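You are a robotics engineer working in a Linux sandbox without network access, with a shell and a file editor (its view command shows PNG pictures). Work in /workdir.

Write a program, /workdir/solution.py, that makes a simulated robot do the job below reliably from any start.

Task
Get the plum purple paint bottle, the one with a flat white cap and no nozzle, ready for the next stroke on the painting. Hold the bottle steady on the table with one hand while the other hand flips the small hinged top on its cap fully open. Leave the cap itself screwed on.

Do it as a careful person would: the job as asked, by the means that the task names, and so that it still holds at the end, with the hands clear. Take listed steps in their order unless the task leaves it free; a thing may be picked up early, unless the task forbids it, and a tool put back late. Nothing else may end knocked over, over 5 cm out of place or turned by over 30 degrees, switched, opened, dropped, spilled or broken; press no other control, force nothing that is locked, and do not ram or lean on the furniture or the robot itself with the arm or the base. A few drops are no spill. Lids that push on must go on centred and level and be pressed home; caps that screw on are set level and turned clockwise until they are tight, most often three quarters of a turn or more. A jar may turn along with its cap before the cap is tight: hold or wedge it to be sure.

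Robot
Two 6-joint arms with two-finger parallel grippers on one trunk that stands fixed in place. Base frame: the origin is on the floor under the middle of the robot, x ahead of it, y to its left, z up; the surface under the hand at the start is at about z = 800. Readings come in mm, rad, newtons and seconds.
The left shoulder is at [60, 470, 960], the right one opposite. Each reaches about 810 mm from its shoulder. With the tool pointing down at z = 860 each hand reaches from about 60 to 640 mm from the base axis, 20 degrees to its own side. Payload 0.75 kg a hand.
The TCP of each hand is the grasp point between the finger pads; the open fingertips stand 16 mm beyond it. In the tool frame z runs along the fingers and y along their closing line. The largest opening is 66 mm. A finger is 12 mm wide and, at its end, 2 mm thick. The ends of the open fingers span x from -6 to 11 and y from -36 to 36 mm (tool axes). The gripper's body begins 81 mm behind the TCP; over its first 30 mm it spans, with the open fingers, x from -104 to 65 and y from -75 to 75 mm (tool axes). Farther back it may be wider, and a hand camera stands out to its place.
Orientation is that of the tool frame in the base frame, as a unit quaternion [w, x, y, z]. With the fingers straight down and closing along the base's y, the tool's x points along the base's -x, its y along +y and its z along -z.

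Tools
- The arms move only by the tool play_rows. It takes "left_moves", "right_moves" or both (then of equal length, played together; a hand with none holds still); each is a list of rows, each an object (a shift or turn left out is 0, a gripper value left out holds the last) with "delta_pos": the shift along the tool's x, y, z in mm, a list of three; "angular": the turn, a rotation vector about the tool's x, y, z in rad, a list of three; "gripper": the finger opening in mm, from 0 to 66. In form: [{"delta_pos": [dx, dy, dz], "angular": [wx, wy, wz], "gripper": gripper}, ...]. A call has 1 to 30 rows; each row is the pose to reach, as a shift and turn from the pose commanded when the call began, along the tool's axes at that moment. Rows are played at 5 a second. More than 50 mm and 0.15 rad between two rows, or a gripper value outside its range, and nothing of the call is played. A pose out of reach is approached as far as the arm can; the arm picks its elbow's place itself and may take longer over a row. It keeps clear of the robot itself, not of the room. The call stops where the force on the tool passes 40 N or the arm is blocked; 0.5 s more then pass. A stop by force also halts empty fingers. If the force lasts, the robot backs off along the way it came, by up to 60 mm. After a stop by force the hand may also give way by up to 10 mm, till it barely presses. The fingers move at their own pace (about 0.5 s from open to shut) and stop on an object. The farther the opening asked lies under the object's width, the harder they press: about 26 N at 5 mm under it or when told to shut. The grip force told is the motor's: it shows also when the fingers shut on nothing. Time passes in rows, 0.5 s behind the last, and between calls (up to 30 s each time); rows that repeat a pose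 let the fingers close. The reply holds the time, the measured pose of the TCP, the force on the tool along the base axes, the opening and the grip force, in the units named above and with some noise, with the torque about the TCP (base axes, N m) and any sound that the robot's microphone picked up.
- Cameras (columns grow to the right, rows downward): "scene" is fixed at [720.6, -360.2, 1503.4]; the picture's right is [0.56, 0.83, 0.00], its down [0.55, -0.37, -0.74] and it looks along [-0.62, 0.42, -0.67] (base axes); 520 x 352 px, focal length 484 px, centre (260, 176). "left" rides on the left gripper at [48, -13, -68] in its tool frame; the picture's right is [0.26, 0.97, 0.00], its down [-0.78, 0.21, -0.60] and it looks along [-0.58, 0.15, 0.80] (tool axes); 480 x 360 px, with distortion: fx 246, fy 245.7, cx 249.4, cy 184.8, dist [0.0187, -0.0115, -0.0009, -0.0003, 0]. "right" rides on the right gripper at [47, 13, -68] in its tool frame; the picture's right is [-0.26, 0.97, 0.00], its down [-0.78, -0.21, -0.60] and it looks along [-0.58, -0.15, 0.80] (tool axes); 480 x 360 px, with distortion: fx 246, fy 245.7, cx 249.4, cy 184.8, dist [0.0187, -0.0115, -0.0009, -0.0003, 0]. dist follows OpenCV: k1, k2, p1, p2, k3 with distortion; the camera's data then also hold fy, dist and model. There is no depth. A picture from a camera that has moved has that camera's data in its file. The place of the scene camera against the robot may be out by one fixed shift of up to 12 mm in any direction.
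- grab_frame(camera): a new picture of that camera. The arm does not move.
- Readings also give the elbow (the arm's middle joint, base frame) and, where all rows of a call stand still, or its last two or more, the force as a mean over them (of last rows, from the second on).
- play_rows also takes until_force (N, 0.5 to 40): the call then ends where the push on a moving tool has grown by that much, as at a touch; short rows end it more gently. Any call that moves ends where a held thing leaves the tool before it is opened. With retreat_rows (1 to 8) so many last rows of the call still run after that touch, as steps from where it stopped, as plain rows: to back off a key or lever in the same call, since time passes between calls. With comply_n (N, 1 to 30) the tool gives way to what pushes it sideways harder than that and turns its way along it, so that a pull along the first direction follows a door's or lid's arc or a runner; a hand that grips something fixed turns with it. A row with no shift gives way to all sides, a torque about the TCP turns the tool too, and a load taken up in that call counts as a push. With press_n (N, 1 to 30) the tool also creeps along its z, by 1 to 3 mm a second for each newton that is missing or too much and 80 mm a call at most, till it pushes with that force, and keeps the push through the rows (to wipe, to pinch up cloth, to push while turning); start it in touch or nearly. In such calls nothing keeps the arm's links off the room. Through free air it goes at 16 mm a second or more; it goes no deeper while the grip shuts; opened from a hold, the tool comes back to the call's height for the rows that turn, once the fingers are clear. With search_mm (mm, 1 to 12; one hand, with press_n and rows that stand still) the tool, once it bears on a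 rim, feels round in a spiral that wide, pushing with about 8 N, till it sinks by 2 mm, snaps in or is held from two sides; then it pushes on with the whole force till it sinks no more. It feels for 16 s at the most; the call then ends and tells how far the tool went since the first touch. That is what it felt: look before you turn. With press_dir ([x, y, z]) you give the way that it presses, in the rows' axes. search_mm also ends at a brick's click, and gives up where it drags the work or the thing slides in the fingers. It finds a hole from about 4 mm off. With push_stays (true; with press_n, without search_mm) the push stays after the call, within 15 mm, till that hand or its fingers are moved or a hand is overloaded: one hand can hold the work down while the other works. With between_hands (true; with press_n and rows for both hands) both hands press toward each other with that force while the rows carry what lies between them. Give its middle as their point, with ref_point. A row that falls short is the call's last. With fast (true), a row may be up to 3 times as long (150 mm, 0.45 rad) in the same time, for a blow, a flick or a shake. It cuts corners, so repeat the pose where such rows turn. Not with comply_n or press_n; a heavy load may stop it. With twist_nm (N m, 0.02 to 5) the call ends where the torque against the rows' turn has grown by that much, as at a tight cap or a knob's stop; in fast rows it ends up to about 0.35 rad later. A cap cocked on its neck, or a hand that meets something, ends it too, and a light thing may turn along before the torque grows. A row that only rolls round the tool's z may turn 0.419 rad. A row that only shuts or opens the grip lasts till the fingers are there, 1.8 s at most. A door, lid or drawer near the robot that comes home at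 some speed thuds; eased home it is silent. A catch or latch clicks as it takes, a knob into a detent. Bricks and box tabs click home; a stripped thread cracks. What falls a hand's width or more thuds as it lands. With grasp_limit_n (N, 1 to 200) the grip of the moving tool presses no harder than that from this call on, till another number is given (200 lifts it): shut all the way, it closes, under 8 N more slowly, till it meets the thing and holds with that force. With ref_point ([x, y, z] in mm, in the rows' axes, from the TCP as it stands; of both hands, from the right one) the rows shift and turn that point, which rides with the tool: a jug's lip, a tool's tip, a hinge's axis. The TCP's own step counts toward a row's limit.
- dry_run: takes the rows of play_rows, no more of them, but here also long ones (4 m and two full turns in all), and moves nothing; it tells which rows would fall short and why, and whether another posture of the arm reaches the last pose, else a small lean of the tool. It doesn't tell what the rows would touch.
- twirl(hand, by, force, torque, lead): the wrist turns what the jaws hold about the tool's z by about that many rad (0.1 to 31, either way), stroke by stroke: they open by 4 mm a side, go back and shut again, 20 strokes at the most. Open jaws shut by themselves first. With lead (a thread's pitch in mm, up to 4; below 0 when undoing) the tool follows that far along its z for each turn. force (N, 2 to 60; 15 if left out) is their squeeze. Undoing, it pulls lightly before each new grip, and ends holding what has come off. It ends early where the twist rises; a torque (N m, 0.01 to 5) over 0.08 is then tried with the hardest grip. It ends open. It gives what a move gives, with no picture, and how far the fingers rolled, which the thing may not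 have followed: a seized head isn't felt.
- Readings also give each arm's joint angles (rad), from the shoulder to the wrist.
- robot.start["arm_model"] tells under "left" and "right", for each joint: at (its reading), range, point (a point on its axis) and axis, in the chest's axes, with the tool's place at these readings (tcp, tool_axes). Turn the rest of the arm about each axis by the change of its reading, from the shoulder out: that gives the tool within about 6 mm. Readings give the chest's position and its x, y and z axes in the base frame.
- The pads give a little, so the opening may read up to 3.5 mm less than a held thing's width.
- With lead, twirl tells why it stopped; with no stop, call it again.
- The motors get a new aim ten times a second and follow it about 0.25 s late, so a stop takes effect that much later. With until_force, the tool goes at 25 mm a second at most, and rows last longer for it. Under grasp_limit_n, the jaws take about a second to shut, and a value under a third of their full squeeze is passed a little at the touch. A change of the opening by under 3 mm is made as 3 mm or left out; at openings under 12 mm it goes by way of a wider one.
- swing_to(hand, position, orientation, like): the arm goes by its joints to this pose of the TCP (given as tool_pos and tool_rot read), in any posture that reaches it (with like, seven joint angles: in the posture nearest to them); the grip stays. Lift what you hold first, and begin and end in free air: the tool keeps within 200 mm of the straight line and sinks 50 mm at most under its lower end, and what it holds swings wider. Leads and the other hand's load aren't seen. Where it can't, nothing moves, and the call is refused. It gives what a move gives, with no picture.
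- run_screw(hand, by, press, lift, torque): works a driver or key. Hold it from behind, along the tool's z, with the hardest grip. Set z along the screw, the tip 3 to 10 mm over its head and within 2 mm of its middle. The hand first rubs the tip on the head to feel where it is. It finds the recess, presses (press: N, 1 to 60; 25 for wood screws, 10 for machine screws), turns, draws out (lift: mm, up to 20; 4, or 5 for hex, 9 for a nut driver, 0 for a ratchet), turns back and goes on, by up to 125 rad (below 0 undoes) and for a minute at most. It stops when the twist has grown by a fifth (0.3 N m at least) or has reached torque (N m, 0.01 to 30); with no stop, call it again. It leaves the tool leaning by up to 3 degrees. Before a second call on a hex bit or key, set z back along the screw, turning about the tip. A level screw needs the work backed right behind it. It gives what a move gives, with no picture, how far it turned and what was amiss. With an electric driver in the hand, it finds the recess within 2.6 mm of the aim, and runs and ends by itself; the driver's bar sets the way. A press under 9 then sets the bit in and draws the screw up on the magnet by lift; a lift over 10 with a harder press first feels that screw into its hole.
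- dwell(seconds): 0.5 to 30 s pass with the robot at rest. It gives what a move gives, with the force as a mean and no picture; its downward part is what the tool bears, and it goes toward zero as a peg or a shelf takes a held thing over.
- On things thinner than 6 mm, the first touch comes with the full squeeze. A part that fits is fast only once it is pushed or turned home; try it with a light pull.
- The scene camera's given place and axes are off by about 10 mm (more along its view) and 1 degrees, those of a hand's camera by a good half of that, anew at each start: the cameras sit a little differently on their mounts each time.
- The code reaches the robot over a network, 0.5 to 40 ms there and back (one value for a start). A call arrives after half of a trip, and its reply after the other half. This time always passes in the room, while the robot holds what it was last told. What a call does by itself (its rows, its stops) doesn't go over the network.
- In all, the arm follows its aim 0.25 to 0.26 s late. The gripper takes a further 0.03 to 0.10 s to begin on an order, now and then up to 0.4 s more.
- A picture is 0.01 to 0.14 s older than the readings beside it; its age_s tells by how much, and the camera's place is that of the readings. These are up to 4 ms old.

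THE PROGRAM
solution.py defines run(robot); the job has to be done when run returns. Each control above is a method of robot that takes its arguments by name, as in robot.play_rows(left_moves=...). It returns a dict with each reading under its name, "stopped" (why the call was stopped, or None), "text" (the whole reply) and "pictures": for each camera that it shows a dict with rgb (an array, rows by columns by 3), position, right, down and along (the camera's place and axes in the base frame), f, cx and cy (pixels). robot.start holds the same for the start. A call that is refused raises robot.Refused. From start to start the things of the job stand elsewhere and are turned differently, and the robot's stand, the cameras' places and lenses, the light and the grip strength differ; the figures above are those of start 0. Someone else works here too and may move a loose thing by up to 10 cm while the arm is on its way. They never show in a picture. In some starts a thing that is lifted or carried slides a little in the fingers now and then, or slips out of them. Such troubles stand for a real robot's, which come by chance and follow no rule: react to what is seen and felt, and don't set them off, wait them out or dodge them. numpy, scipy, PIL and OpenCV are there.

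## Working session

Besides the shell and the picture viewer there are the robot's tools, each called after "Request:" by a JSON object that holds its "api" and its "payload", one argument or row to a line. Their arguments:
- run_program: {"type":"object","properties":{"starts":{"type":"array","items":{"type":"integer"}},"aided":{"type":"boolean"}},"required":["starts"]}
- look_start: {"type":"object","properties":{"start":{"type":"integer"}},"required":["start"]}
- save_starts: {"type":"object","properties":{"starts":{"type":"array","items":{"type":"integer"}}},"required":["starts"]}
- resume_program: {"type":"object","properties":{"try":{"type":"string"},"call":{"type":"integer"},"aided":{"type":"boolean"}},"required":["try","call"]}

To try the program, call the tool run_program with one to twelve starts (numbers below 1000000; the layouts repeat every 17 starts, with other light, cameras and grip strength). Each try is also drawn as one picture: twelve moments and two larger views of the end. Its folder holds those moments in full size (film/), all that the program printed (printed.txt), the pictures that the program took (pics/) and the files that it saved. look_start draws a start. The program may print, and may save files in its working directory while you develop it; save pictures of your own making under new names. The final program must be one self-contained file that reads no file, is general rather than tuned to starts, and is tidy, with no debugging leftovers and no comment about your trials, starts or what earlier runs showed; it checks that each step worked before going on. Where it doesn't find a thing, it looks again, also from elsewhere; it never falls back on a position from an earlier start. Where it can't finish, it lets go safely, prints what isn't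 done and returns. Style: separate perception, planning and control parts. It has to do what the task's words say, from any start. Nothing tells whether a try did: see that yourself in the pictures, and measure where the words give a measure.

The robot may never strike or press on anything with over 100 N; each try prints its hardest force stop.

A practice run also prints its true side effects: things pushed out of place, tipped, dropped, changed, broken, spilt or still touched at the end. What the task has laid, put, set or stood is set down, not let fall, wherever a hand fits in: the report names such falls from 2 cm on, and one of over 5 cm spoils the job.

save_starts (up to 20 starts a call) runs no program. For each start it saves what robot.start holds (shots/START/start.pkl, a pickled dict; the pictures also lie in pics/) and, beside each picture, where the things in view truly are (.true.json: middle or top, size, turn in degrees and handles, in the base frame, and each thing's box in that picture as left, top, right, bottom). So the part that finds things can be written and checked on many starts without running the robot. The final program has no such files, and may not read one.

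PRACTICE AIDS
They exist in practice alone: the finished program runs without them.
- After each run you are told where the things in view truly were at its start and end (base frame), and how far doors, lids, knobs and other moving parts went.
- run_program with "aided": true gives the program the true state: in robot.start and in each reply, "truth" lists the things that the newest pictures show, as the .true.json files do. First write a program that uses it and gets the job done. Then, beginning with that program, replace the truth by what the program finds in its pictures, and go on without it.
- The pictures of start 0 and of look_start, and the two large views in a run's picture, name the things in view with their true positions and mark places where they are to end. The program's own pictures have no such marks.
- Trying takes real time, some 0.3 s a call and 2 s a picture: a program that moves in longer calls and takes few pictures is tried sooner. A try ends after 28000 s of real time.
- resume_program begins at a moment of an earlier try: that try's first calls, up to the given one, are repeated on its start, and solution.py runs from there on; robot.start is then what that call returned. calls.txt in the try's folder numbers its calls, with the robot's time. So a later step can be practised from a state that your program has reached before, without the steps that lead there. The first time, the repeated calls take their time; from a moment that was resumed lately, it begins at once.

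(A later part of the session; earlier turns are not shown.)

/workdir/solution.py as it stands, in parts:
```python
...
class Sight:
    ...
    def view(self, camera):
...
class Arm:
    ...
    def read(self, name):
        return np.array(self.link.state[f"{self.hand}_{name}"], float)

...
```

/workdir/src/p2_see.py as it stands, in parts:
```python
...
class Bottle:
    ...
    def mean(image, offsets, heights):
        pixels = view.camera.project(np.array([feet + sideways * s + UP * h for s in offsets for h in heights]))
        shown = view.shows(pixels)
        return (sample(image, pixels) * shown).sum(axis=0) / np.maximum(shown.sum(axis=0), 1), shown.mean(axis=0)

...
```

```bash
cd /workdir && cat > dev/est.py <<'EOF'
import pickle,numpy as np
np.set_printoptions(precision=0,suppress=True,linewidth=220)
R=pickle.load(open('dev/moves.pkl','rb'))
for d in ['runs/014_start103','runs/014_start110','runs/014_start111','runs/014_start107','runs/014_start100']:
    print(d)
    for m in R[d][:48]:
        if 'flip' not in m['names']: continue
        k=[1,3];nm=[n for n in m['names'] if n in('swing','gauge_friction','lift_tab','swing_lid','come_near','measure_lid')]
        print(m['n'],'%-26s'%'/'.join(nm),'free' if m['free'] else '    ','rows',m['rows'],'way',None if m['way'] is None else m['way'][k],'daim',(m['a1']-m['a0'])[k]*1e3,'dq',(m['q1']-m['q0'])[k]*1e3,'lag',(m['a1']-m['q1'])[k]*1e3,'err',None if m['goal'] is None else ((m['q1']-m['goal'])[k]*1e3, round(float(m['jz']@(m['q1']-m['goal'])),1)),'sag',m['sag'][k]*1e3,m['band'][k]*1e3)
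EOF
python dev/est.py
```

```text
runs/014_start103
30 swing/swing                     rows 0 way None daim [-176.    2.] dq [-142.   -3.] lag [-46.  -3.] err None sag [-20.  -6.] [18.  7.]
31 swing/swing                     rows 0 way None daim [ 23. 183.] dq [ -5. 183.] lag [-19.  -3.] err None sag [-20.  -6.] [18.  7.]
32 swing/swing                     rows 0 way None daim [169.  -8.] dq [158.   5.] lag [ -7. -15.] err None sag [-20.  -6.] [18.  7.]
33 come_near                  free rows 2 way [1. 1.] daim [61. 46.] dq [62. 31.] lag [-8. -1.] err (array([6., 2.]), -5.7) sag [-20.  -6.] [18.  7.]
34 gauge_friction/come_near        rows 2 way None daim [-57.  22.] dq [-11.  20.] lag [-53.   1.] err None sag [-25.  -8.] [18.  7.]
35 gauge_friction/come_near        rows 2 way None daim [ 80. -58.] dq [ 34. -39.] lag [ -8. -18.] err None sag [-25.  -8.] [18.  7.]
37 lift_tab                   free rows 2 way [ 1. -1.] daim [ 159. -275.] dq [ 148. -256.] lag [  3. -36.] err (array([-11.,  18.]), 0.4) sag [-29.  -9.] [21.  8.]
39 lift_tab                   free rows 1 way [ 1. -1.] daim [  90. -180.] dq [  97. -192.] lag [ -4. -24.] err (array([ 5., -9.]), -0.5) sag [-20. -24.] [21.  8.]
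41 lift_tab                        rows 3 way [-1.  1.] daim [-69.  58.] dq [-13.  24.] lag [-61.  10.] err (array([ 16., -19.]), -4.8) sag [-24. -17.] [21.  8.]
42 lift_tab                        rows 5 way [-1. -1.] daim [ -6. -45.] dq [ -9. -20.] lag [-58. -16.] err (array([ 13., -10.]), -6.5) sag [-24. -17.] [21.  8.]
43 lift_tab                        rows 3 way [-1.  1.] daim [-8. 16.] dq [-6.  2.] lag [-60.  -1.] err (array([15., -7.]), -8.1) sag [-24. -17.] [21.  8.]
44 lift_tab                        rows 4 way [-1.  1.] daim [-6. -4.] dq [-9.  5.] lag [-58. -11.] err (array([13.,  2.]), -11.2) sag [-24. -17.] [21.  8.]
45 lift_tab                        rows 5 way [-1. -1.] daim [ -6. -25.] dq [-15. -38.] lag [-49.   2.] err (array([  4., -28.]), 7.6) sag [-24. -17.] [21.  8.]
46 lift_tab                        rows 5 way [1. 1.] daim [ 76. -22.] dq [ 40. -19.] lag [-13.  -0.] err (array([10., -8.]), -4.7) sag [-24. -17.] [21.  8.]
48 swing_lid                  free rows 1 way [-1.  1.] daim [-40.  -4.] dq [ 2. 10.] lag [-55. -14.] err (array([10.,  5.]), -8.7) sag [-24. -17.] [21.  8.]
49 swing_lid                  free rows 1 way [-1. -1.] daim [ -8. -21.] dq [-10. -21.] lag [-52. -13.] err (array([ -1., -16.]), 6.9) sag [-32. -21.] [21.  8.]
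50 swing_lid                  free rows 1 way [0. 1.] daim [ 0. 30.] dq [ 7. 10.] lag [-59.   6.] err (array([ 6., -6.]), -2.7) sag [-31.  -8.] [21.  8.]
51 swing_lid                  free rows 6 way [-1.  1.] daim [-95. 114.] dq [-94. 114.] lag [-59.   6.] err (array([-32.,  -1.]), 24.1) sag [-70.  -3.] [21.  8.]
52 swing_lid                  free rows 9 way [-1.  1.] daim [-15.  66.] dq [-20.  70.] lag [-55.   2.] err (array([-11.,   3.]), 6.3) sag [-45.  -3.] [21.  8.]
54 swing_lid                       rows 2 way [1. 1.] daim [46.  6.] dq [-0. 26.] lag [ -8. -17.] err (array([-7., 20.]), -1.2) sag [-36.  -5.] [21.  8.]
56 swing_lid                       rows 1 way [ 1. -1.] daim [-5. -8.] dq [-1. -9.] lag [-12. -16.] err (array([-3.,  3.]), 1.9) sag [-36.  -5.] [21.  8.]
58 swing_lid                       rows 1 way [-1.  1.] daim [-46.  25.] dq [-8. 18.] lag [-50. -10.] err (array([-7., 13.]), -0.2) sag [-36.  -5.] [21.  8.]
60 swing_lid                       rows 7 way [-1.  1.] daim [-60.  89.] dq [-57.  84.] lag [-53.  -5.] err (array([-4.,  8.]), 1.1) sag [-36.  -5.] [21.  8.]
62 measure_lid                free rows 3 way [-1.  1.] daim [-51. 131.] dq [-51. 130.] lag [-53.  -3.] err (array([-4.,  6.]), 1.6) sag [-36.  -5.] [21.  8.]
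64 measure_lid                free rows 2 way [-1.  1.] daim [-5. 44.] dq [-4. 37.] lag [-54.   4.] err (array([ 0., -6.]), 1.6) sag [-33. -11.] [21.  8.]
runs/014_start110
28 swing/swing                     rows 0 way None daim [-176.    4.] dq [-140.   -1.] lag [-48.  -5.] err None sag [-20.  -6.] [18.  7.]
29 swing/swing                     rows 0 way None daim [ 79. 177.] dq [ 39. 170.] lag [-9.  2.] err None sag [-20.  -6.] [18.  7.]
30 swing/swing                     rows 0 way None daim [155.  -7.] dq [149.   2.] lag [-3. -7.] err None sag [-20.  -6.] [18.  7.]
31 come_near                  free rows 2 way [1. 1.] daim [45. 79.] dq [44. 77.] lag [-2. -6.] err (array([0., 7.]), -3.4) sag [-20.  -6.] [18.  7.]
32 gauge_friction/come_near        rows 2 way None daim [-58.  23.] dq [-16.  19.] lag [-44.  -2.] err None sag [-20. -11.] [18.  7.]
33 gauge_friction/come_near        rows 2 way None daim [ 80. -58.] dq [ 37. -38.] lag [ -1. -21.] err None sag [-20. -11.] [18.  7.]
35 lift_tab                   free rows 2 way [ 1. -1.] daim [  62. -104.] dq [  59. -101.] lag [  1. -24.] err (array([-2.,  3.]), 0.8) sag [-22. -13.] [20.  9.]
36 lift_tab                   free rows 1 way [ 1. -1.] daim [ 2. -2.] dq [ 6. -9.] lag [ -3. -17.] err (array([ 4., -6.]), 0.3) sag [-20. -15.] [20.  9.]
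38 lift_tab                   free rows 1 way [ 1. -1.] daim [ 40. -79.] dq [ 37. -65.] lag [  0. -31.] err (array([-3., 13.]), -1.0) sag [-23. -10.] [20.  9.]
40 lift_tab                        rows 3 way [-1.  1.] daim [-56.  41.] dq [-6. 15.] lag [-50.  -6.] err (array([ 9., -5.]), -5.9) sag [-20. -20.] [20.  9.]
41 lift_tab                        rows 5 way [-1. -1.] daim [-13. -34.] dq [ -6. -29.] lag [-57. -12.] err (array([ 16., -17.]), -5.5) sag [-20. -20.] [20.  9.]
42 lift_tab                        rows 4 way [-1.  1.] daim [-11.  21.] dq [-8.  8.] lag [-59.   2.] err (array([ 19., -13.]), -8.5) sag [-20. -20.] [20.  9.]
43 lift_tab                        rows 4 way [-1.  1.] daim [-10.   1.] dq [-21.   6.] lag [-48.  -3.] err (array([ 8., -8.]), -1.9) sag [-20. -20.] [20.  9.]
44 lift_tab                        rows 4 way [-1.  1.] daim [-20.  22.] dq [-24.  18.] lag [-44.   0.] err (array([  4., -11.]), 1.8) sag [-20. -20.] [20.  9.]
45 lift_tab                        rows 4 way [1. 1.] daim [ 87. -66.] dq [ 52. -55.] lag [ -9. -11.] err (array([ 9., -1.]), -7.4) sag [-20. -20.] [20.  9.]
47 swing_lid                  free rows 1 way [-1.  1.] daim [-44.   3.] dq [ 0. -2.] lag [-54.  -5.] err (array([13., -6.]), -7.6) sag [-20. -20.] [20.  9.]
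48 swing_lid                  free rows 1 way [-1.  1.] daim [-17.   5.] dq [-28.  12.] lag [-44. -12.] err (array([-14.,   6.]), 6.6) sag [-38. -15.] [20.  9.]
49 swing_lid                  free rows 1 way [ 1. -1.] daim [ 52. -22.] dq [  8. -11.] lag [  0. -24.] err (array([-6., -5.]), 7.2) sag [-26. -20.] [20.  9.]
50 swing_lid                  free rows 6 way [-1.  1.] daim [-90. 125.] dq [-36. 105.] lag [-54.  -3.] err (array([12., -4.]), -5.8) sag [-21. -16.] [20.  9.]
51 swing_lid                  free rows 7 way [-1.  1.] daim [-56.  83.] dq [-56.  77.] lag [-53.   2.] err (array([ 2., -7.]), -0.3) sag [-31. -13.] [20.  9.]
53 swing_lid                       rows 1 way [-1.  1.] daim [-7. 16.] dq [-7. 12.] lag [-54.   6.] err (array([ 1., -5.]), 0.3) sag [-32.  -8.] [20.  9.]
54 swing_lid                       rows 7 way [-1.  1.] daim [  9. -44.] dq [ -1. -22.] lag [-44. -15.] err (array([-8., 16.]), -0.0) sag [-32.  -8.] [20.  9.]
runs/014_start111
25 swing/swing                     rows 0 way None daim [-158.    1.] dq [-140.    6.] lag [-48. -12.] err None sag [-20.  -6.] [18.  7.]
26 swing/swing                     rows 0 way None daim [-362.  900.] dq [-368.  885.] lag [-42.   2.] err None sag [-20.  -6.] [18.  7.]
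27 swing/swing                     rows 0 way None daim [186.  -7.] dq [145.  -2.] lag [-0. -2.] err None sag [-20.  -6.] [18.  7.]
28 come_near                  free rows 2 way [1. 1.] daim [70. 66.] dq [68. 68.] lag [ 1. -4.] err (array([-3.,  5.]), -0.9) sag [-20.  -6.] [18.  7.]
29 gauge_friction/come_near        rows 2 way None daim [-59.  23.] dq [-17.  22.] lag [-41.  -3.] err None sag [-18. -10.] [18.  7.]
30 gauge_friction/come_near        rows 2 way None daim [ 80. -58.] dq [ 41. -34.] lag [ -1. -27.] err None sag [-18. -10.] [18.  7.]
32 lift_tab                   free rows 3 way [ 1. -1.] daim [  81. -151.] dq [  81. -156.] lag [ -0. -22.] err (array([-1., -5.]), 2.7) sag [-20. -17.] [19. 10.]
33 lift_tab                   free rows 1 way [1. 1.] daim [ 1. 24.] dq [4. 5.] lag [-3. -4.] err (array([3., 1.]), -2.1) sag [-20. -13.] [19. 10.]
35 lift_tab                   free rows 1 way [ 1. -1.] daim [  37. -100.] dq [ 41. -90.] lag [ -7. -14.] err (array([ 4., -9.]), 1.2) sag [-22. -14.] [19. 10.]
36 lift_tab                   free rows 1 way [-1.  1.] daim [-41.  27.] dq [1. 9.] lag [-49.   4.] err (array([ 5., -0.]), -2.8) sag [-25.  -6.] [19. 10.]
37 lift_tab                   free rows 1 way [-1.  0.] daim [-9.  0.] dq [-9.  4.] lag [-48.  -0.] err (array([-4.,  4.]), 1.3) sag [-34.  -6.] [19. 10.]
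39 lift_tab                        rows 3 way [ 1. -1.] daim [ 66. -71.] dq [ 21. -57.] lag [ -3. -14.] err (array([-8., -5.]), 7.6) sag [-30.  -9.] [19. 10.]
40 lift_tab                        rows 2 way [-1. -1.] daim [-57. -11.] dq [-4. -8.] lag [-55. -16.] err (array([ 6., -3.]), -2.4) sag [-30.  -9.] [19. 10.]
41 lift_tab                        rows 2 way [-1. -1.] daim [  0. -19.] dq [ -6. -23.] lag [-49. -12.] err (array([-0., -7.]), 3.3) sag [-30.  -9.] [19. 10.]
42 lift_tab                        rows 3 way [ 1. -1.] daim [ 51. -59.] dq [  8. -54.] lag [ -6. -17.] err (array([-6., -2.]), 4.6) sag [-30.  -9.] [19. 10.]
43 lift_tab                        rows 5 way [1. 1.] daim [-40. 117.] dq [-34.  98.] lag [-12.   2.] err (array([ 1., -1.]), 0.0) sag [-30.  -9.] [19. 10.]
45 swing_lid                  free rows 1 way [ 1. -1.] daim [  4. -30.] dq [  0. -11.] lag [ -8. -18.] err (array([-3., -2.]), 3.2) sag [-30.  -9.] [19. 10.]
46 swing_lid                  free rows 1 way [1. 1.] daim [ 7. 21.] dq [ 6. -1.] lag [-7.  4.] err (array([ 3., -2.]), -1.9) sag [-23.  -8.] [19. 10.]
47 swing_lid                  free rows 6 way [ 1. -1.] daim [  67. -141.] dq [  65. -122.] lag [ -5. -15.] err (array([-1.,  1.]), -0.3) sag [-26.  -4.] [19. 10.]
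48 swing_lid                  free rows 6 way [ 1. -1.] daim [  72. -135.] dq [  74. -137.] lag [ -8. -12.] err (array([ 2., -2.]), -0.3) sag [-25.  -5.] [19. 10.]
50 swing_lid                       rows 1 way [ 1. -1.] daim [  9. -19.] dq [  9. -19.] lag [ -8. -13.] err (array([-0., -0.]), 0.4) sag [-27.  -3.] [19. 10.]
52 swing_lid                       rows 1 way [ 1. -1.] daim [ 11. -21.] dq [ 11. -21.] lag [ -8. -13.] err (array([-0., -0.]), 0.4) sag [-27.  -3.] [19. 10.]
53 swing_lid                       rows 7 way [-1.  1.] daim [-256.  383.] dq [-212.  361.] lag [-51.   9.] err (array([ 6., -2.]), -3.6) sag [-27.  -3.] [19. 10.]
runs/014_start107
26 swing/swing                     rows 0 way None daim [-177.    1.] dq [-139.   -0.] lag [-49.  -6.] err None sag [-20.  -6.] [18.  7.]
27 swing/swing                     rows 0 way None daim [-370.  890.] dq [-374.  881.] lag [-45.   3.] err None sag [-20.  -6.] [18.  7.]
28 swing/swing                     rows 0 way None daim [186.  -7.] dq [140.   4.] lag [ 1. -7.] err None sag [-20.  -6.] [18.  7.]
29 come_near                  free rows 2 way [1. 1.] daim [70. 65.] dq [72. 57.] lag [-0.  0.] err (array([-2.,  1.]), -0.7) sag [-20.  -6.] [18.  7.]
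30 gauge_friction/come_near        rows 2 way None daim [-58.  22.] dq [-12.  18.] lag [-46.   4.] err None sag [-18.  -7.] [18.  7.]
31 gauge_friction/come_near        rows 2 way None daim [ 80. -58.] dq [ 31. -28.] lag [  3. -25.] err None sag [-18.  -7.] [18.  7.]
33 lift_tab                   free rows 2 way [ 1. -1.] daim [  90. -155.] dq [  88. -150.] lag [  5. -31.] err (array([-2.,  5.]), 0.8) sag [-19. -14.] [22. 12.]
35 lift_tab                   free rows 1 way [ 1. -1.] daim [ 41. -72.] dq [ 40. -70.] lag [  6. -33.] err (array([-1.,  3.]), -0.6) sag [-17. -18.] [22. 12.]
37 lift_tab                        rows 3 way [ 1. -1.] daim [ 25. -47.] dq [ 31. -59.] lag [  1. -21.] err (array([  5., -11.]), 0.2) sag [-16. -20.] [22. 12.]
38 lift_tab                        rows 4 way [-1. -1.] daim [-62. -12.] dq [-7. -8.] lag [-54. -25.] err (array([16., -6.]), -8.8) sag [-16. -20.] [22. 12.]
39 lift_tab                        rows 4 way [-1. -1.] daim [  0. -19.] dq [ -2. -30.] lag [-51. -15.] err (array([ 13., -18.]), -2.1) sag [-16. -20.] [22. 12.]
40 lift_tab                        rows 4 way [-1. -1.] daim [ 12. -58.] dq [ -1. -50.] lag [-38. -22.] err (array([  1., -10.]), 4.9) sag [-16. -20.] [22. 12.]
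41 lift_tab                        rows 5 way [1. 1.] daim [  6. 116.] dq [-24. 101.] lag [-9. -7.] err (array([14., -2.]), -8.2) sag [-16. -20.] [22. 12.]
43 swing_lid                  free rows 1 way [-1. -1.] daim [-43. -31.] dq [ -4. -18.] lag [-47. -20.] err (array([  9., -12.]), -1.5) sag [-16. -20.] [22. 12.]
44 swing_lid                  free rows 6 way [ 1. -1.] daim [ 103. -106.] dq [  59. -110.] lag [ -4. -16.] err (array([ 2., -6.]), 1.0) sag [-24. -11.] [22. 12.]
45 swing_lid                  free rows 6 way [ 1. -1.] daim [  65. -119.] dq [  64. -120.] lag [ -4. -16.] err (array([-0., -1.]), -0.1) sag [-25.  -6.] [22. 12.]
47 swing_lid                       rows 1 way [ 1. -1.] daim [ 10. -18.] dq [ 11. -15.] lag [ -4. -19.] err (array([1., 3.]), -0.4) sag [-25.  -5.] [22. 12.]
49 swing_lid                       rows 1 way [ 1. -1.] daim [ 10. -19.] dq [  9. -21.] lag [ -3. -17.] err (array([-0.,  1.]), 0.7) sag [-25.  -5.] [22. 12.]
50 swing_lid                       rows 7 way [-1.  1.] daim [-251.  359.] dq [-204.  340.] lag [-50.   1.] err (array([2., 5.]), -2.1) sag [-25.  -5.] [22. 12.]
runs/014_start100
24 swing/swing                     rows 0 way None daim [-172.    4.] dq [-148.    2.] lag [-40.  -8.] err None sag [-20.  -6.] [18.  7.]
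25 swing/swing                     rows 0 way None daim [-286.  843.] dq [-293.  832.] lag [-33.   4.] err None sag [-20.  -6.] [18.  7.]
26 swing/swing                     rows 0 way None daim [186.  -7.] dq [150.   1.] lag [ 3. -4.] err None sag [-20.  -6.] [18.  7.]
27 come_near                  free rows 2 way [1. 1.] daim [100.  71.] dq [104.  64.] lag [-1.  3.] err (array([-1., -2.]), 0.8) sag [-20.  -6.] [18.  7.]
28 gauge_friction/come_near        rows 2 way None daim [-58.  22.] dq [-25.  22.] lag [-35.   3.] err None sag [-20.  -5.] [18.  7.]
29 gauge_friction/come_near        rows 2 way None daim [ 80. -58.] dq [ 49. -43.] lag [ -3. -13.] err None sag [-20.  -5.] [18.  7.]
31 lift_tab                   free rows 2 way [ 1. -1.] daim [ 98. -84.] dq [ 96. -82.] lag [ -1. -15.] err (array([-2.,  2.]), -0.8) sag [-20.  -5.] [17.  7.]
33 lift_tab                   free rows 1 way [ 1. -1.] daim [ 35. -55.] dq [ 35. -54.] lag [ -1. -16.] err (array([-0.,  2.]), -0.4) sag [-18.  -7.] [17.  7.]
35 lift_tab                        rows 3 way [ 1. -1.] daim [ 12. -26.] dq [ 14. -27.] lag [ -3. -15.] err (array([ 1., -0.]), -0.1) sag [-18.  -8.] [17.  7.]
36 lift_tab                        rows 4 way [-1. -1.] daim [-59. -13.] dq [-19.  -9.] lag [-42. -19.] err (array([8., 3.]), -5.1) sag [-18.  -8.] [17.  7.]
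37 lift_tab                        rows 3 way [-1. -1.] daim [ -6. -12.] dq [ -9. -15.] lag [-39. -16.] err (array([ 5., -0.]), -2.9) sag [-18.  -8.] [17.  7.]
38 lift_tab                        rows 4 way [-1. -1.] daim [ -5. -35.] dq [ -7. -33.] lag [-37. -18.] err (array([2., 2.]), -2.5) sag [-18.  -8.] [17.  7.]
39 lift_tab                        rows 5 way [1. 1.] daim [19. 66.] dq [-16.  47.] lag [-2.  1.] err (array([ 1., -2.]), 1.7) sag [-18.  -8.] [17.  7.]
41 swing_lid                  free rows 1 way [-1.  1.] daim [-39.  -0.] dq [-5.  1.] lag [-36.  -1.] err (array([ 1., -0.]), -1.8) sag [-18.  -8.] [17.  7.]
42 swing_lid                  free rows 6 way [ 1. -1.] daim [ 71. -72.] dq [ 35. -55.] lag [ -0. -18.] err (array([-2.,  3.]), 0.2) sag [-19.  -7.] [17.  7.]
43 swing_lid                  free rows 6 way [ 1. -1.] daim [ 38. -65.] dq [ 40. -66.] lag [ -2. -17.] err (array([2., 0.]), -0.2) sag [-17. -10.] [17.  7.]
45 swing_lid                       rows 1 way [ 1. -1.] daim [ 4. -9.] dq [ 3. -7.] lag [ -1. -19.] err (array([-1.,  2.]), 0.1) sag [-19. -10.] [17.  7.]
47 swing_lid                       rows 1 way [ 1. -1.] daim [ 6. -9.] dq [  5. -10.] lag [ -0. -18.] err (array([-2.,  1.]), 0.4) sag [-19. -10.] [17.  7.]
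49 swing_lid                       rows 1 way [ 1. -1.] daim [ 6. -9.] dq [ 6. -7.] lag [  0. -20.] err (array([-2.,  3.]), 0.1) sag [-19. -10.] [17.  7.]
50 swing_lid                       rows 7 way [-1.  1.] daim [-191.  216.] dq [-154.  192.] lag [-37.   4.] err (array([ 2., -6.]), 1.6) sag [-19. -10.] [17.  7.]
```

```bash
cd /workdir && cat > dev/est2.py <<'EOF'
import pickle,numpy as np,itertools
np.set_printoptions(precision=1,suppress=True,linewidth=220)
R=pickle.load(open('dev/moves.pkl','rb'))
STILL = np.array([0.7, 0.7, 1.0, 0.9, 4.0, 2.0, 6.0]) / 1000
SAG = np.array([0.0, -20.0, 0.0, -6.0, 0.0, 0.0, 0.0]) / 1000
BAND = np.array([2.5, 18.0, 0.0, 7.0, 3.0, 4.0, 3.0]) / 1000
# edges against reach
for j in (0,1,3,4,5,6):
  for s in (-1,1):
    X=np.array([(m['jz'][1],m['jz'][3],(m['a1']-m['q1'])[j]*1e3) for d in R for m in R[d] if m['way'] is not None and m['way'][j]==s and (m['q1']-m['q0'])[j]*s>0.004 and 'lift_tab' not in m['names']])
    A=np.c_[np.ones(len(X)),X[:,0]/100];c=np.linalg.lstsq(A,X[:,2],rcond=None)[0]
    print(j,s,len(X),'mean',X[:,2].mean().round(1),'sd',X[:,2].std().round(1),'fit',c,'res',(X[:,2]-A@c).std().round(1), 'lever',X[:,0].min().round(),X[:,0].max().round())
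def sim(g,go,gg,allc,show=False,prior=None):
    E=[];E0=[]
    for d in R:
      for h in ('left','right'):
        lead=np.array([SAG-BAND,SAG+BAND]);gl=[]
        for m in R[d]:
            if m['hand']!=h: continue
            lag=m['a1']-m['q1'];dq=m['q1']-m['q0']
            if 'swing' in m['names']:
                lead=np.array([SAG-BAND,SAG+BAND]);continue
            if 'gauge_friction' in m['names']:
                way=np.sign(m['a1']-m['a0'])*[0,1,0,1,0,0,0];gain=gg
            elif m['way'] is None: continue
            else: way=m['way'];gain=g
            moved=dq*way>STILL+0.001
            idx=(way>0).astype(int);pred=lead[idx,np.arange(7)]
            if m['way'] is not None and 'flip' in m['names'] and way[1] and way[3] and ('swing_lid' in m['names'] or m['free']):
                k=[1,3];E.append(m['jz'][k]@((pred-lag)[k]*moved[k]));E0.append(m['jz'][k]@((m['sag']+way*m['band']-lag)[k]*moved[k]))
            if m['free'] is False and not (allc and 'lift_tab' not in m['names']): continue
            for j in range(7):
                if moved[j]:
                    e=lag[j]-pred[j];lead[idx[j],j]+=gain*e;lead[1-idx[j],j]+=go*e
    E,E0=np.array(E),np.array(E0)
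    return E.std(),np.abs(E).max(),np.percentile(np.abs(E),95),E0.std(),np.abs(E0).max(),np.percentile(np.abs(E0),95),len(E)
for g,go,gg,a in itertools.product((0.3,0.5,0.7),(0,0.2),(0.5,0.8,1.0),(0,)): print(g,go,gg,a,np.array(sim(g,go,gg,a)))
EOF
python dev/est2.py
```

```text
0 -1 86 mean -3.1 sd 2.3 fit [-7.6 -0.8] res 2.2 lever -723.0 -335.0
0 1 111 mean 3.2 sd 2.0 fit [4.  0.1] res 2.0 lever -747.0 -370.0
1 -1 92 mean -44.6 sd 7.9 fit [-4.5  7. ] res 4.5 lever -746.0 -335.0
1 1 139 mean -3.5 sd 3.8 fit [10.6  2.5] res 3.3 lever -749.0 -370.0
3 -1 137 mean -15.3 sd 4.4 fit [-7.7  1.3] res 4.3 lever -749.0 -409.0
3 1 86 mean 1.2 sd 5.1 fit [11.1  1.7] res 4.9 lever -746.0 -435.0
4 -1 100 mean -0.9 sd 6.7 fit [-17.7  -2.9] res 6.2 lever -749.0 -335.0
4 1 113 mean 6.0 sd 6.8 fit [ 1.1 -0.9] res 6.8 lever -746.0 -370.0
5 -1 113 mean -5.2 sd 5.0 fit [-10.5  -1. ] res 4.9 lever -746.0 -370.0
5 1 118 mean 3.1 sd 4.2 fit [ 2.9 -0. ] res 4.2 lever -747.0 -335.0
6 -1 115 mean -4.1 sd 6.5 fit [-2.3  0.3] res 6.5 lever -746.0 -370.0
6 1 111 mean 3.3 sd 6.4 fit [10.8  1.3] res 6.3 lever -749.0 -335.0
0.3 0 0.5 0 [  2.2   8.8   5.8   3.1  23.8   5.7 148. ]
0.3 0 0.8 0 [  2.1   8.8   4.5   3.1  23.8   5.7 148. ]
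0.3 0 1.0 0 [  2.2   8.8   4.3   3.1  23.8   5.7 148. ]
0.3 0.2 0.5 0 [  2.    8.5   5.    3.1  23.8   5.7 148. ]
0.3 0.2 0.8 0 [  2.    8.6   4.    3.1  23.8   5.7 148. ]
0.3 0.2 1.0 0 [  2.1   8.7   4.3   3.1  23.8   5.7 148. ]
0.5 0 0.5 0 [  2.1   9.2   5.6   3.1  23.8   5.7 148. ]
0.5 0 0.8 0 [  2.1   9.2   4.5   3.1  23.8   5.7 148. ]
0.5 0 1.0 0 [  2.2   9.3   4.3   3.1  23.8   5.7 148. ]
0.5 0.2 0.5 0 [  2.    9.3   4.9   3.1  23.8   5.7 148. ]
0.5 0.2 0.8 0 [  2.    9.3   4.2   3.1  23.8   5.7 148. ]
0.5 0.2 1.0 0 [  2.1   9.3   4.3   3.1  23.8   5.7 148. ]
0.7 0 0.5 0 [  2.2   9.4   5.1   3.1  23.8   5.7 148. ]
0.7 0 0.8 0 [  2.1   9.4   4.3   3.1  23.8   5.7 148. ]
0.7 0 1.0 0 [  2.2   9.4   4.3   3.1  23.8   5.7 148. ]
0.7 0.2 0.5 0 [  2.    9.4   4.8   3.1  23.8   5.7 148. ]
0.7 0.2 0.8 0 [  2.    9.5   4.3   3.1  23.8   5.7 148. ]
0.7 0.2 1.0 0 [  2.1   9.5   4.4   3.1  23.8   5.7 148. ]
```

```bash
cd /workdir && cat > dev/est3.py <<'EOF'
import pickle,numpy as np,itertools
np.set_printoptions(precision=2,suppress=True,linewidth=220)
R=pickle.load(open('dev/moves.pkl','rb'))
STILL = np.array([0.7, 0.7, 1.0, 0.9, 4.0, 2.0, 6.0]) / 1000
L0=np.array([[-3,-4.5,0,-7.7,-2,-5,-4],[3,10.6,0,11,5,3,3.5]])/1000
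L1=np.array([[0,-70,0,-13,0,0,0],[0,-25,0,-17,0,0,0]])/1e6
def sim(g,go,gg,keep,allc):
    E=[];W=[]
    for d in R:
      for h in ('left','right'):
        res=np.zeros((2,7))
        for m in R[d]:
            if m['hand']!=h: continue
            lag=m['a1']-m['q1'];dq=m['q1']-m['q0'];lead=L0+L1*abs(m['jz'][1])+res
            if 'swing' in m['names']:
                res*=keep;continue
            if 'gauge_friction' in m['names']:
                way=np.sign(m['a1']-m['a0'])*[0,1,0,1,0,0,0];gain=gg
            elif m['way'] is None: continue
            else: way=m['way'];gain=g
            moved=dq*way>STILL+0.001
            idx=(way>0).astype(int);pred=lead[idx,np.arange(7)]
            if m['way'] is not None and 'flip' in m['names'] and way[1] and way[3] and ('swing_lid' in m['names'] or m['free']):
                k=[1,3];E.append(m['jz'][k]@((pred-lag)[k]*moved[k]));W.append(((pred-lag)*1e3)[moved].tolist())
            if m['free'] is False and not (allc and 'lift_tab' not in m['names']): continue
            for j in range(7):
                if moved[j]:
                    e=lag[j]-pred[j];res[idx[j],j]+=gain*e;res[1-idx[j],j]+=go*e
    E=np.array(E)
    return E.mean(),E.std(),np.abs(E).max(),np.percentile(np.abs(E),95),np.std(sum(W,[]))
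for g,go,gg,keep,a in itertools.product((0,0.15,0.3,0.5),(0,0.1),(0,0.4),(0,0.7),(0,)): print(g,go,gg,keep,np.array(sim(g,go,gg,keep,a)))
EOF
python dev/est3.py
```

```text
0 0 0 0 [-0.17  2.09  7.5   4.97  5.38]
0 0 0 0.7 [-0.17  2.09  7.5   4.97  5.38]
0 0 0.4 0 [0.1  1.85 7.63 3.73 5.37]
0 0 0.4 0.7 [0.1  1.85 7.63 3.73 5.37]
0 0.1 0 0 [-0.12  1.97  6.87  4.39  5.28]
0 0.1 0 0.7 [-0.12  1.98  6.87  4.39  5.28]
0 0.1 0.4 0 [0.12 1.75 6.66 3.75 5.28]
0 0.1 0.4 0.7 [0.13 1.75 6.66 3.75 5.29]
0.15 0 0 0 [-0.16  1.97  7.89  4.53  5.22]
0.15 0 0 0.7 [-0.17  1.96  7.89  4.36  5.22]
0.15 0 0.4 0 [0.06 1.82 8.07 3.57 5.23]
0.15 0 0.4 0.7 [0.06 1.81 8.07 3.51 5.23]
0.15 0.1 0 0 [-0.13  1.87  7.54  4.23  5.15]
0.15 0.1 0 0.7 [-0.14  1.86  7.54  4.22  5.15]
0.15 0.1 0.4 0 [0.08 1.73 7.75 3.45 5.17]
0.15 0.1 0.4 0.7 [0.07 1.73 7.75 3.45 5.17]
0.3 0 0 0 [-0.14  1.97  8.53  4.31  5.22]
0.3 0 0 0.7 [-0.16  1.96  8.53  4.26  5.21]
0.3 0 0.4 0 [0.04 1.86 8.62 3.47 5.22]
0.3 0 0.4 0.7 [0.02 1.85 8.62 3.39 5.22]
0.3 0.1 0 0 [-0.12  1.89  8.47  3.98  5.17]
0.3 0.1 0 0.7 [-0.14  1.88  8.47  3.97  5.17]
0.3 0.1 0.4 0 [0.04 1.79 8.57 3.24 5.18]
0.3 0.1 0.4 0.7 [0.03 1.79 8.57 3.24 5.18]
0.5 0 0 0 [-0.13  2.03  9.19  4.24  5.32]
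0.5 0 0 0.7 [-0.15  2.02  9.19  4.17  5.32]
0.5 0 0.4 0 [0.01 1.93 9.21 3.4  5.31]
0.5 0 0.4 0.7 [-0.01  1.93  9.21  3.25  5.31]
0.5 0.1 0 0 [-0.11  1.97  9.21  3.87  5.28]
0.5 0.1 0 0.7 [-0.13  1.96  9.21  3.85  5.28]
0.5 0.1 0.4 0 [0.01 1.88 9.24 3.47 5.29]
0.5 0.1 0.4 0.7 [0.   1.88 9.24 3.28 5.29]
```

```bash
cd /workdir && cat > dev/est4.py <<'EOF'
import pickle,numpy as np,itertools
np.set_printoptions(precision=1,suppress=True,linewidth=220)
R=pickle.load(open('dev/moves.pkl','rb'))
STILL = np.array([0.7, 0.7, 1.0, 0.9, 4.0, 2.0, 6.0]) / 1000
L0=np.array([[-3,-4.5,0,-7.7,-2,-5,-4],[3,10.6,0,11,5,3,3.5]])/1000
L1=np.array([[0,-70,0,-13,0,0,0],[0,-25,0,-17,0,0,0]])/1e6
def sim(g,go,keep):
    W=[]
    for d in R:
      for h in ('left','right'):
        res=np.zeros((2,7))
        for m in R[d]:
            if m['hand']!=h: continue
            lag=m['a1']-m['q1'];dq=m['q1']-m['q0'];lead=L0+L1*abs(m['jz'][1])+res
            if 'swing' in m['names']:
                res*=keep;continue
            if m['way'] is None or not m['free']: continue
            way=m['way'];moved=dq*way>STILL+0.001
            idx=(way>0).astype(int);pred=lead[idx,np.arange(7)]
            W.append(np.where(moved,(pred-lag)*1e3,np.nan))
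            for j in range(7):
                if moved[j]:
                    e=lag[j]-pred[j];res[idx[j],j]+=g*e;res[1-idx[j],j]+=go*e
    W=np.array(W)[:,[0,1,3,4,5,6]]
    return np.sqrt(np.nanmean(W**2,axis=0))
for g,go,keep in itertools.product((0,0.2,0.35,0.5,0.8),(0,0.15,0.35),(0,1)): print(g,go,keep,sim(g,go,keep))
EOF
python dev/est4.py
```

```text
0 0 0 [2.1 4.3 5.4 7.1 4.6 6.6]
0 0 1 [2.1 4.3 5.4 7.1 4.6 6.6]
0 0.15 0 [2.1 4.1 5.5 7.  4.5 6.6]
0 0.15 1 [2.1 4.1 5.6 7.  4.6 6.6]
0 0.35 0 [2.2 4.2 6.  7.3 4.8 6.8]
0 0.35 1 [2.3 4.4 8.8 7.6 5.  6.8]
0.2 0 0 [2.  4.  5.3 6.9 4.5 6.5]
0.2 0 1 [2.  4.  5.3 6.9 4.5 6.5]
0.2 0.15 0 [2.  3.9 5.3 6.8 4.5 6.5]
0.2 0.15 1 [2.  3.9 5.2 6.8 4.5 6.5]
0.2 0.35 0 [2.1 3.8 5.4 6.9 4.6 6.6]
0.2 0.35 1 [2.1 3.8 5.5 6.9 4.6 6.6]
0.35 0 0 [2.  3.9 5.3 6.9 4.6 6.5]
0.35 0 1 [2.  3.9 5.3 6.9 4.5 6.6]
0.35 0.15 0 [2.  3.8 5.3 6.9 4.5 6.5]
0.35 0.15 1 [2.  3.8 5.3 6.9 4.5 6.6]
0.35 0.35 0 [2.  3.8 5.3 6.9 4.6 6.6]
0.35 0.35 1 [2.  3.8 5.3 6.9 4.6 6.6]
0.5 0 0 [2.1 3.9 5.4 7.1 4.6 6.7]
0.5 0 1 [2.1 3.9 5.4 7.1 4.6 6.8]
0.5 0.15 0 [2.1 3.9 5.4 7.1 4.6 6.7]
0.5 0.15 1 [2.1 3.8 5.3 7.1 4.6 6.8]
0.5 0.35 0 [2.1 3.8 5.3 7.  4.6 6.7]
0.5 0.35 1 [2.1 3.8 5.3 7.  4.6 6.8]
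0.8 0 0 [2.2 4.1 5.7 7.7 4.9 7.2]
0.8 0 1 [2.2 4.1 5.7 7.7 4.8 7.3]
0.8 0.15 0 [2.2 4.  5.6 7.6 4.8 7.2]
0.8 0.15 1 [2.2 4.  5.6 7.7 4.8 7.3]
0.8 0.35 0 [2.2 4.  5.5 7.5 4.8 7.2]
0.8 0.35 1 [2.2 4.  5.5 7.5 4.8 7.3]
```

```bash
cd /workdir && cp -r src src_v2 && cat > dev/gather_lid.py <<'EOF'
"""replay runs and gather the inputs and outputs of fit_lid"""
import sys,pickle,glob,numpy as np
from multiprocessing import Pool
def one(d):
    G={};src=open(d+'/solution.py').read().split('\nimport pickle, time')[0];exec(src,G)
    st,log=pickle.load(open(d+'/log.pkl','rb'));N=[0];out=[]
    class Done(BaseException): pass
    class R:
        start=st
        class Refused(Exception): pass
        def __getattr__(self,name):
            def f(**a):
                if N[0]>=len(log): raise Done()
                n,_,r=log[N[0]]
                if n!=name: raise Done()
                N[0]+=1;return r
            return f
    _f=G['fit_lid']
    def f(view,b,slack):
        r=_f(view,b,slack);c=view.camera;t=[t for t in log[N[0]-1][2].get('truth',[]) if t['name']=='plum flip top']
        out.append(dict(run=d,n=N[0],pic=c.picture,pos=c.position,axes=c.axes,hidden=view.hidden,guess=(b.top,b.axis,b.tab,b.lid),fit=(r.top,r.axis,r.tab,r.lid),share=r.lid_share,true=t[0]['now'] if t else None))
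        return r
    G['fit_lid']=f
    try: G['run'](R())
    except Done: pass
    return out
if __name__=='__main__':
    ds=sorted(sum([glob.glob(p) for p in sys.argv[2:]],[]))
    with Pool(2) as p: R=sum(p.map(one,ds,1),[])
    pickle.dump(R,open(sys.argv[1],'wb'));print(len(R))
EOF
time OMP_NUM_THREADS=1 python dev/gather_lid.py dev/lids.pkl 'runs/014*' 'runs/012*' 2>&1 | tail -3
```

```text
Done: the hinged top stands open at about 130 degrees.
Done: the hinged top stands open at about 133 degrees.
89
real	2m45.170s
user	5m15.723s
sys	0m1.619s
```

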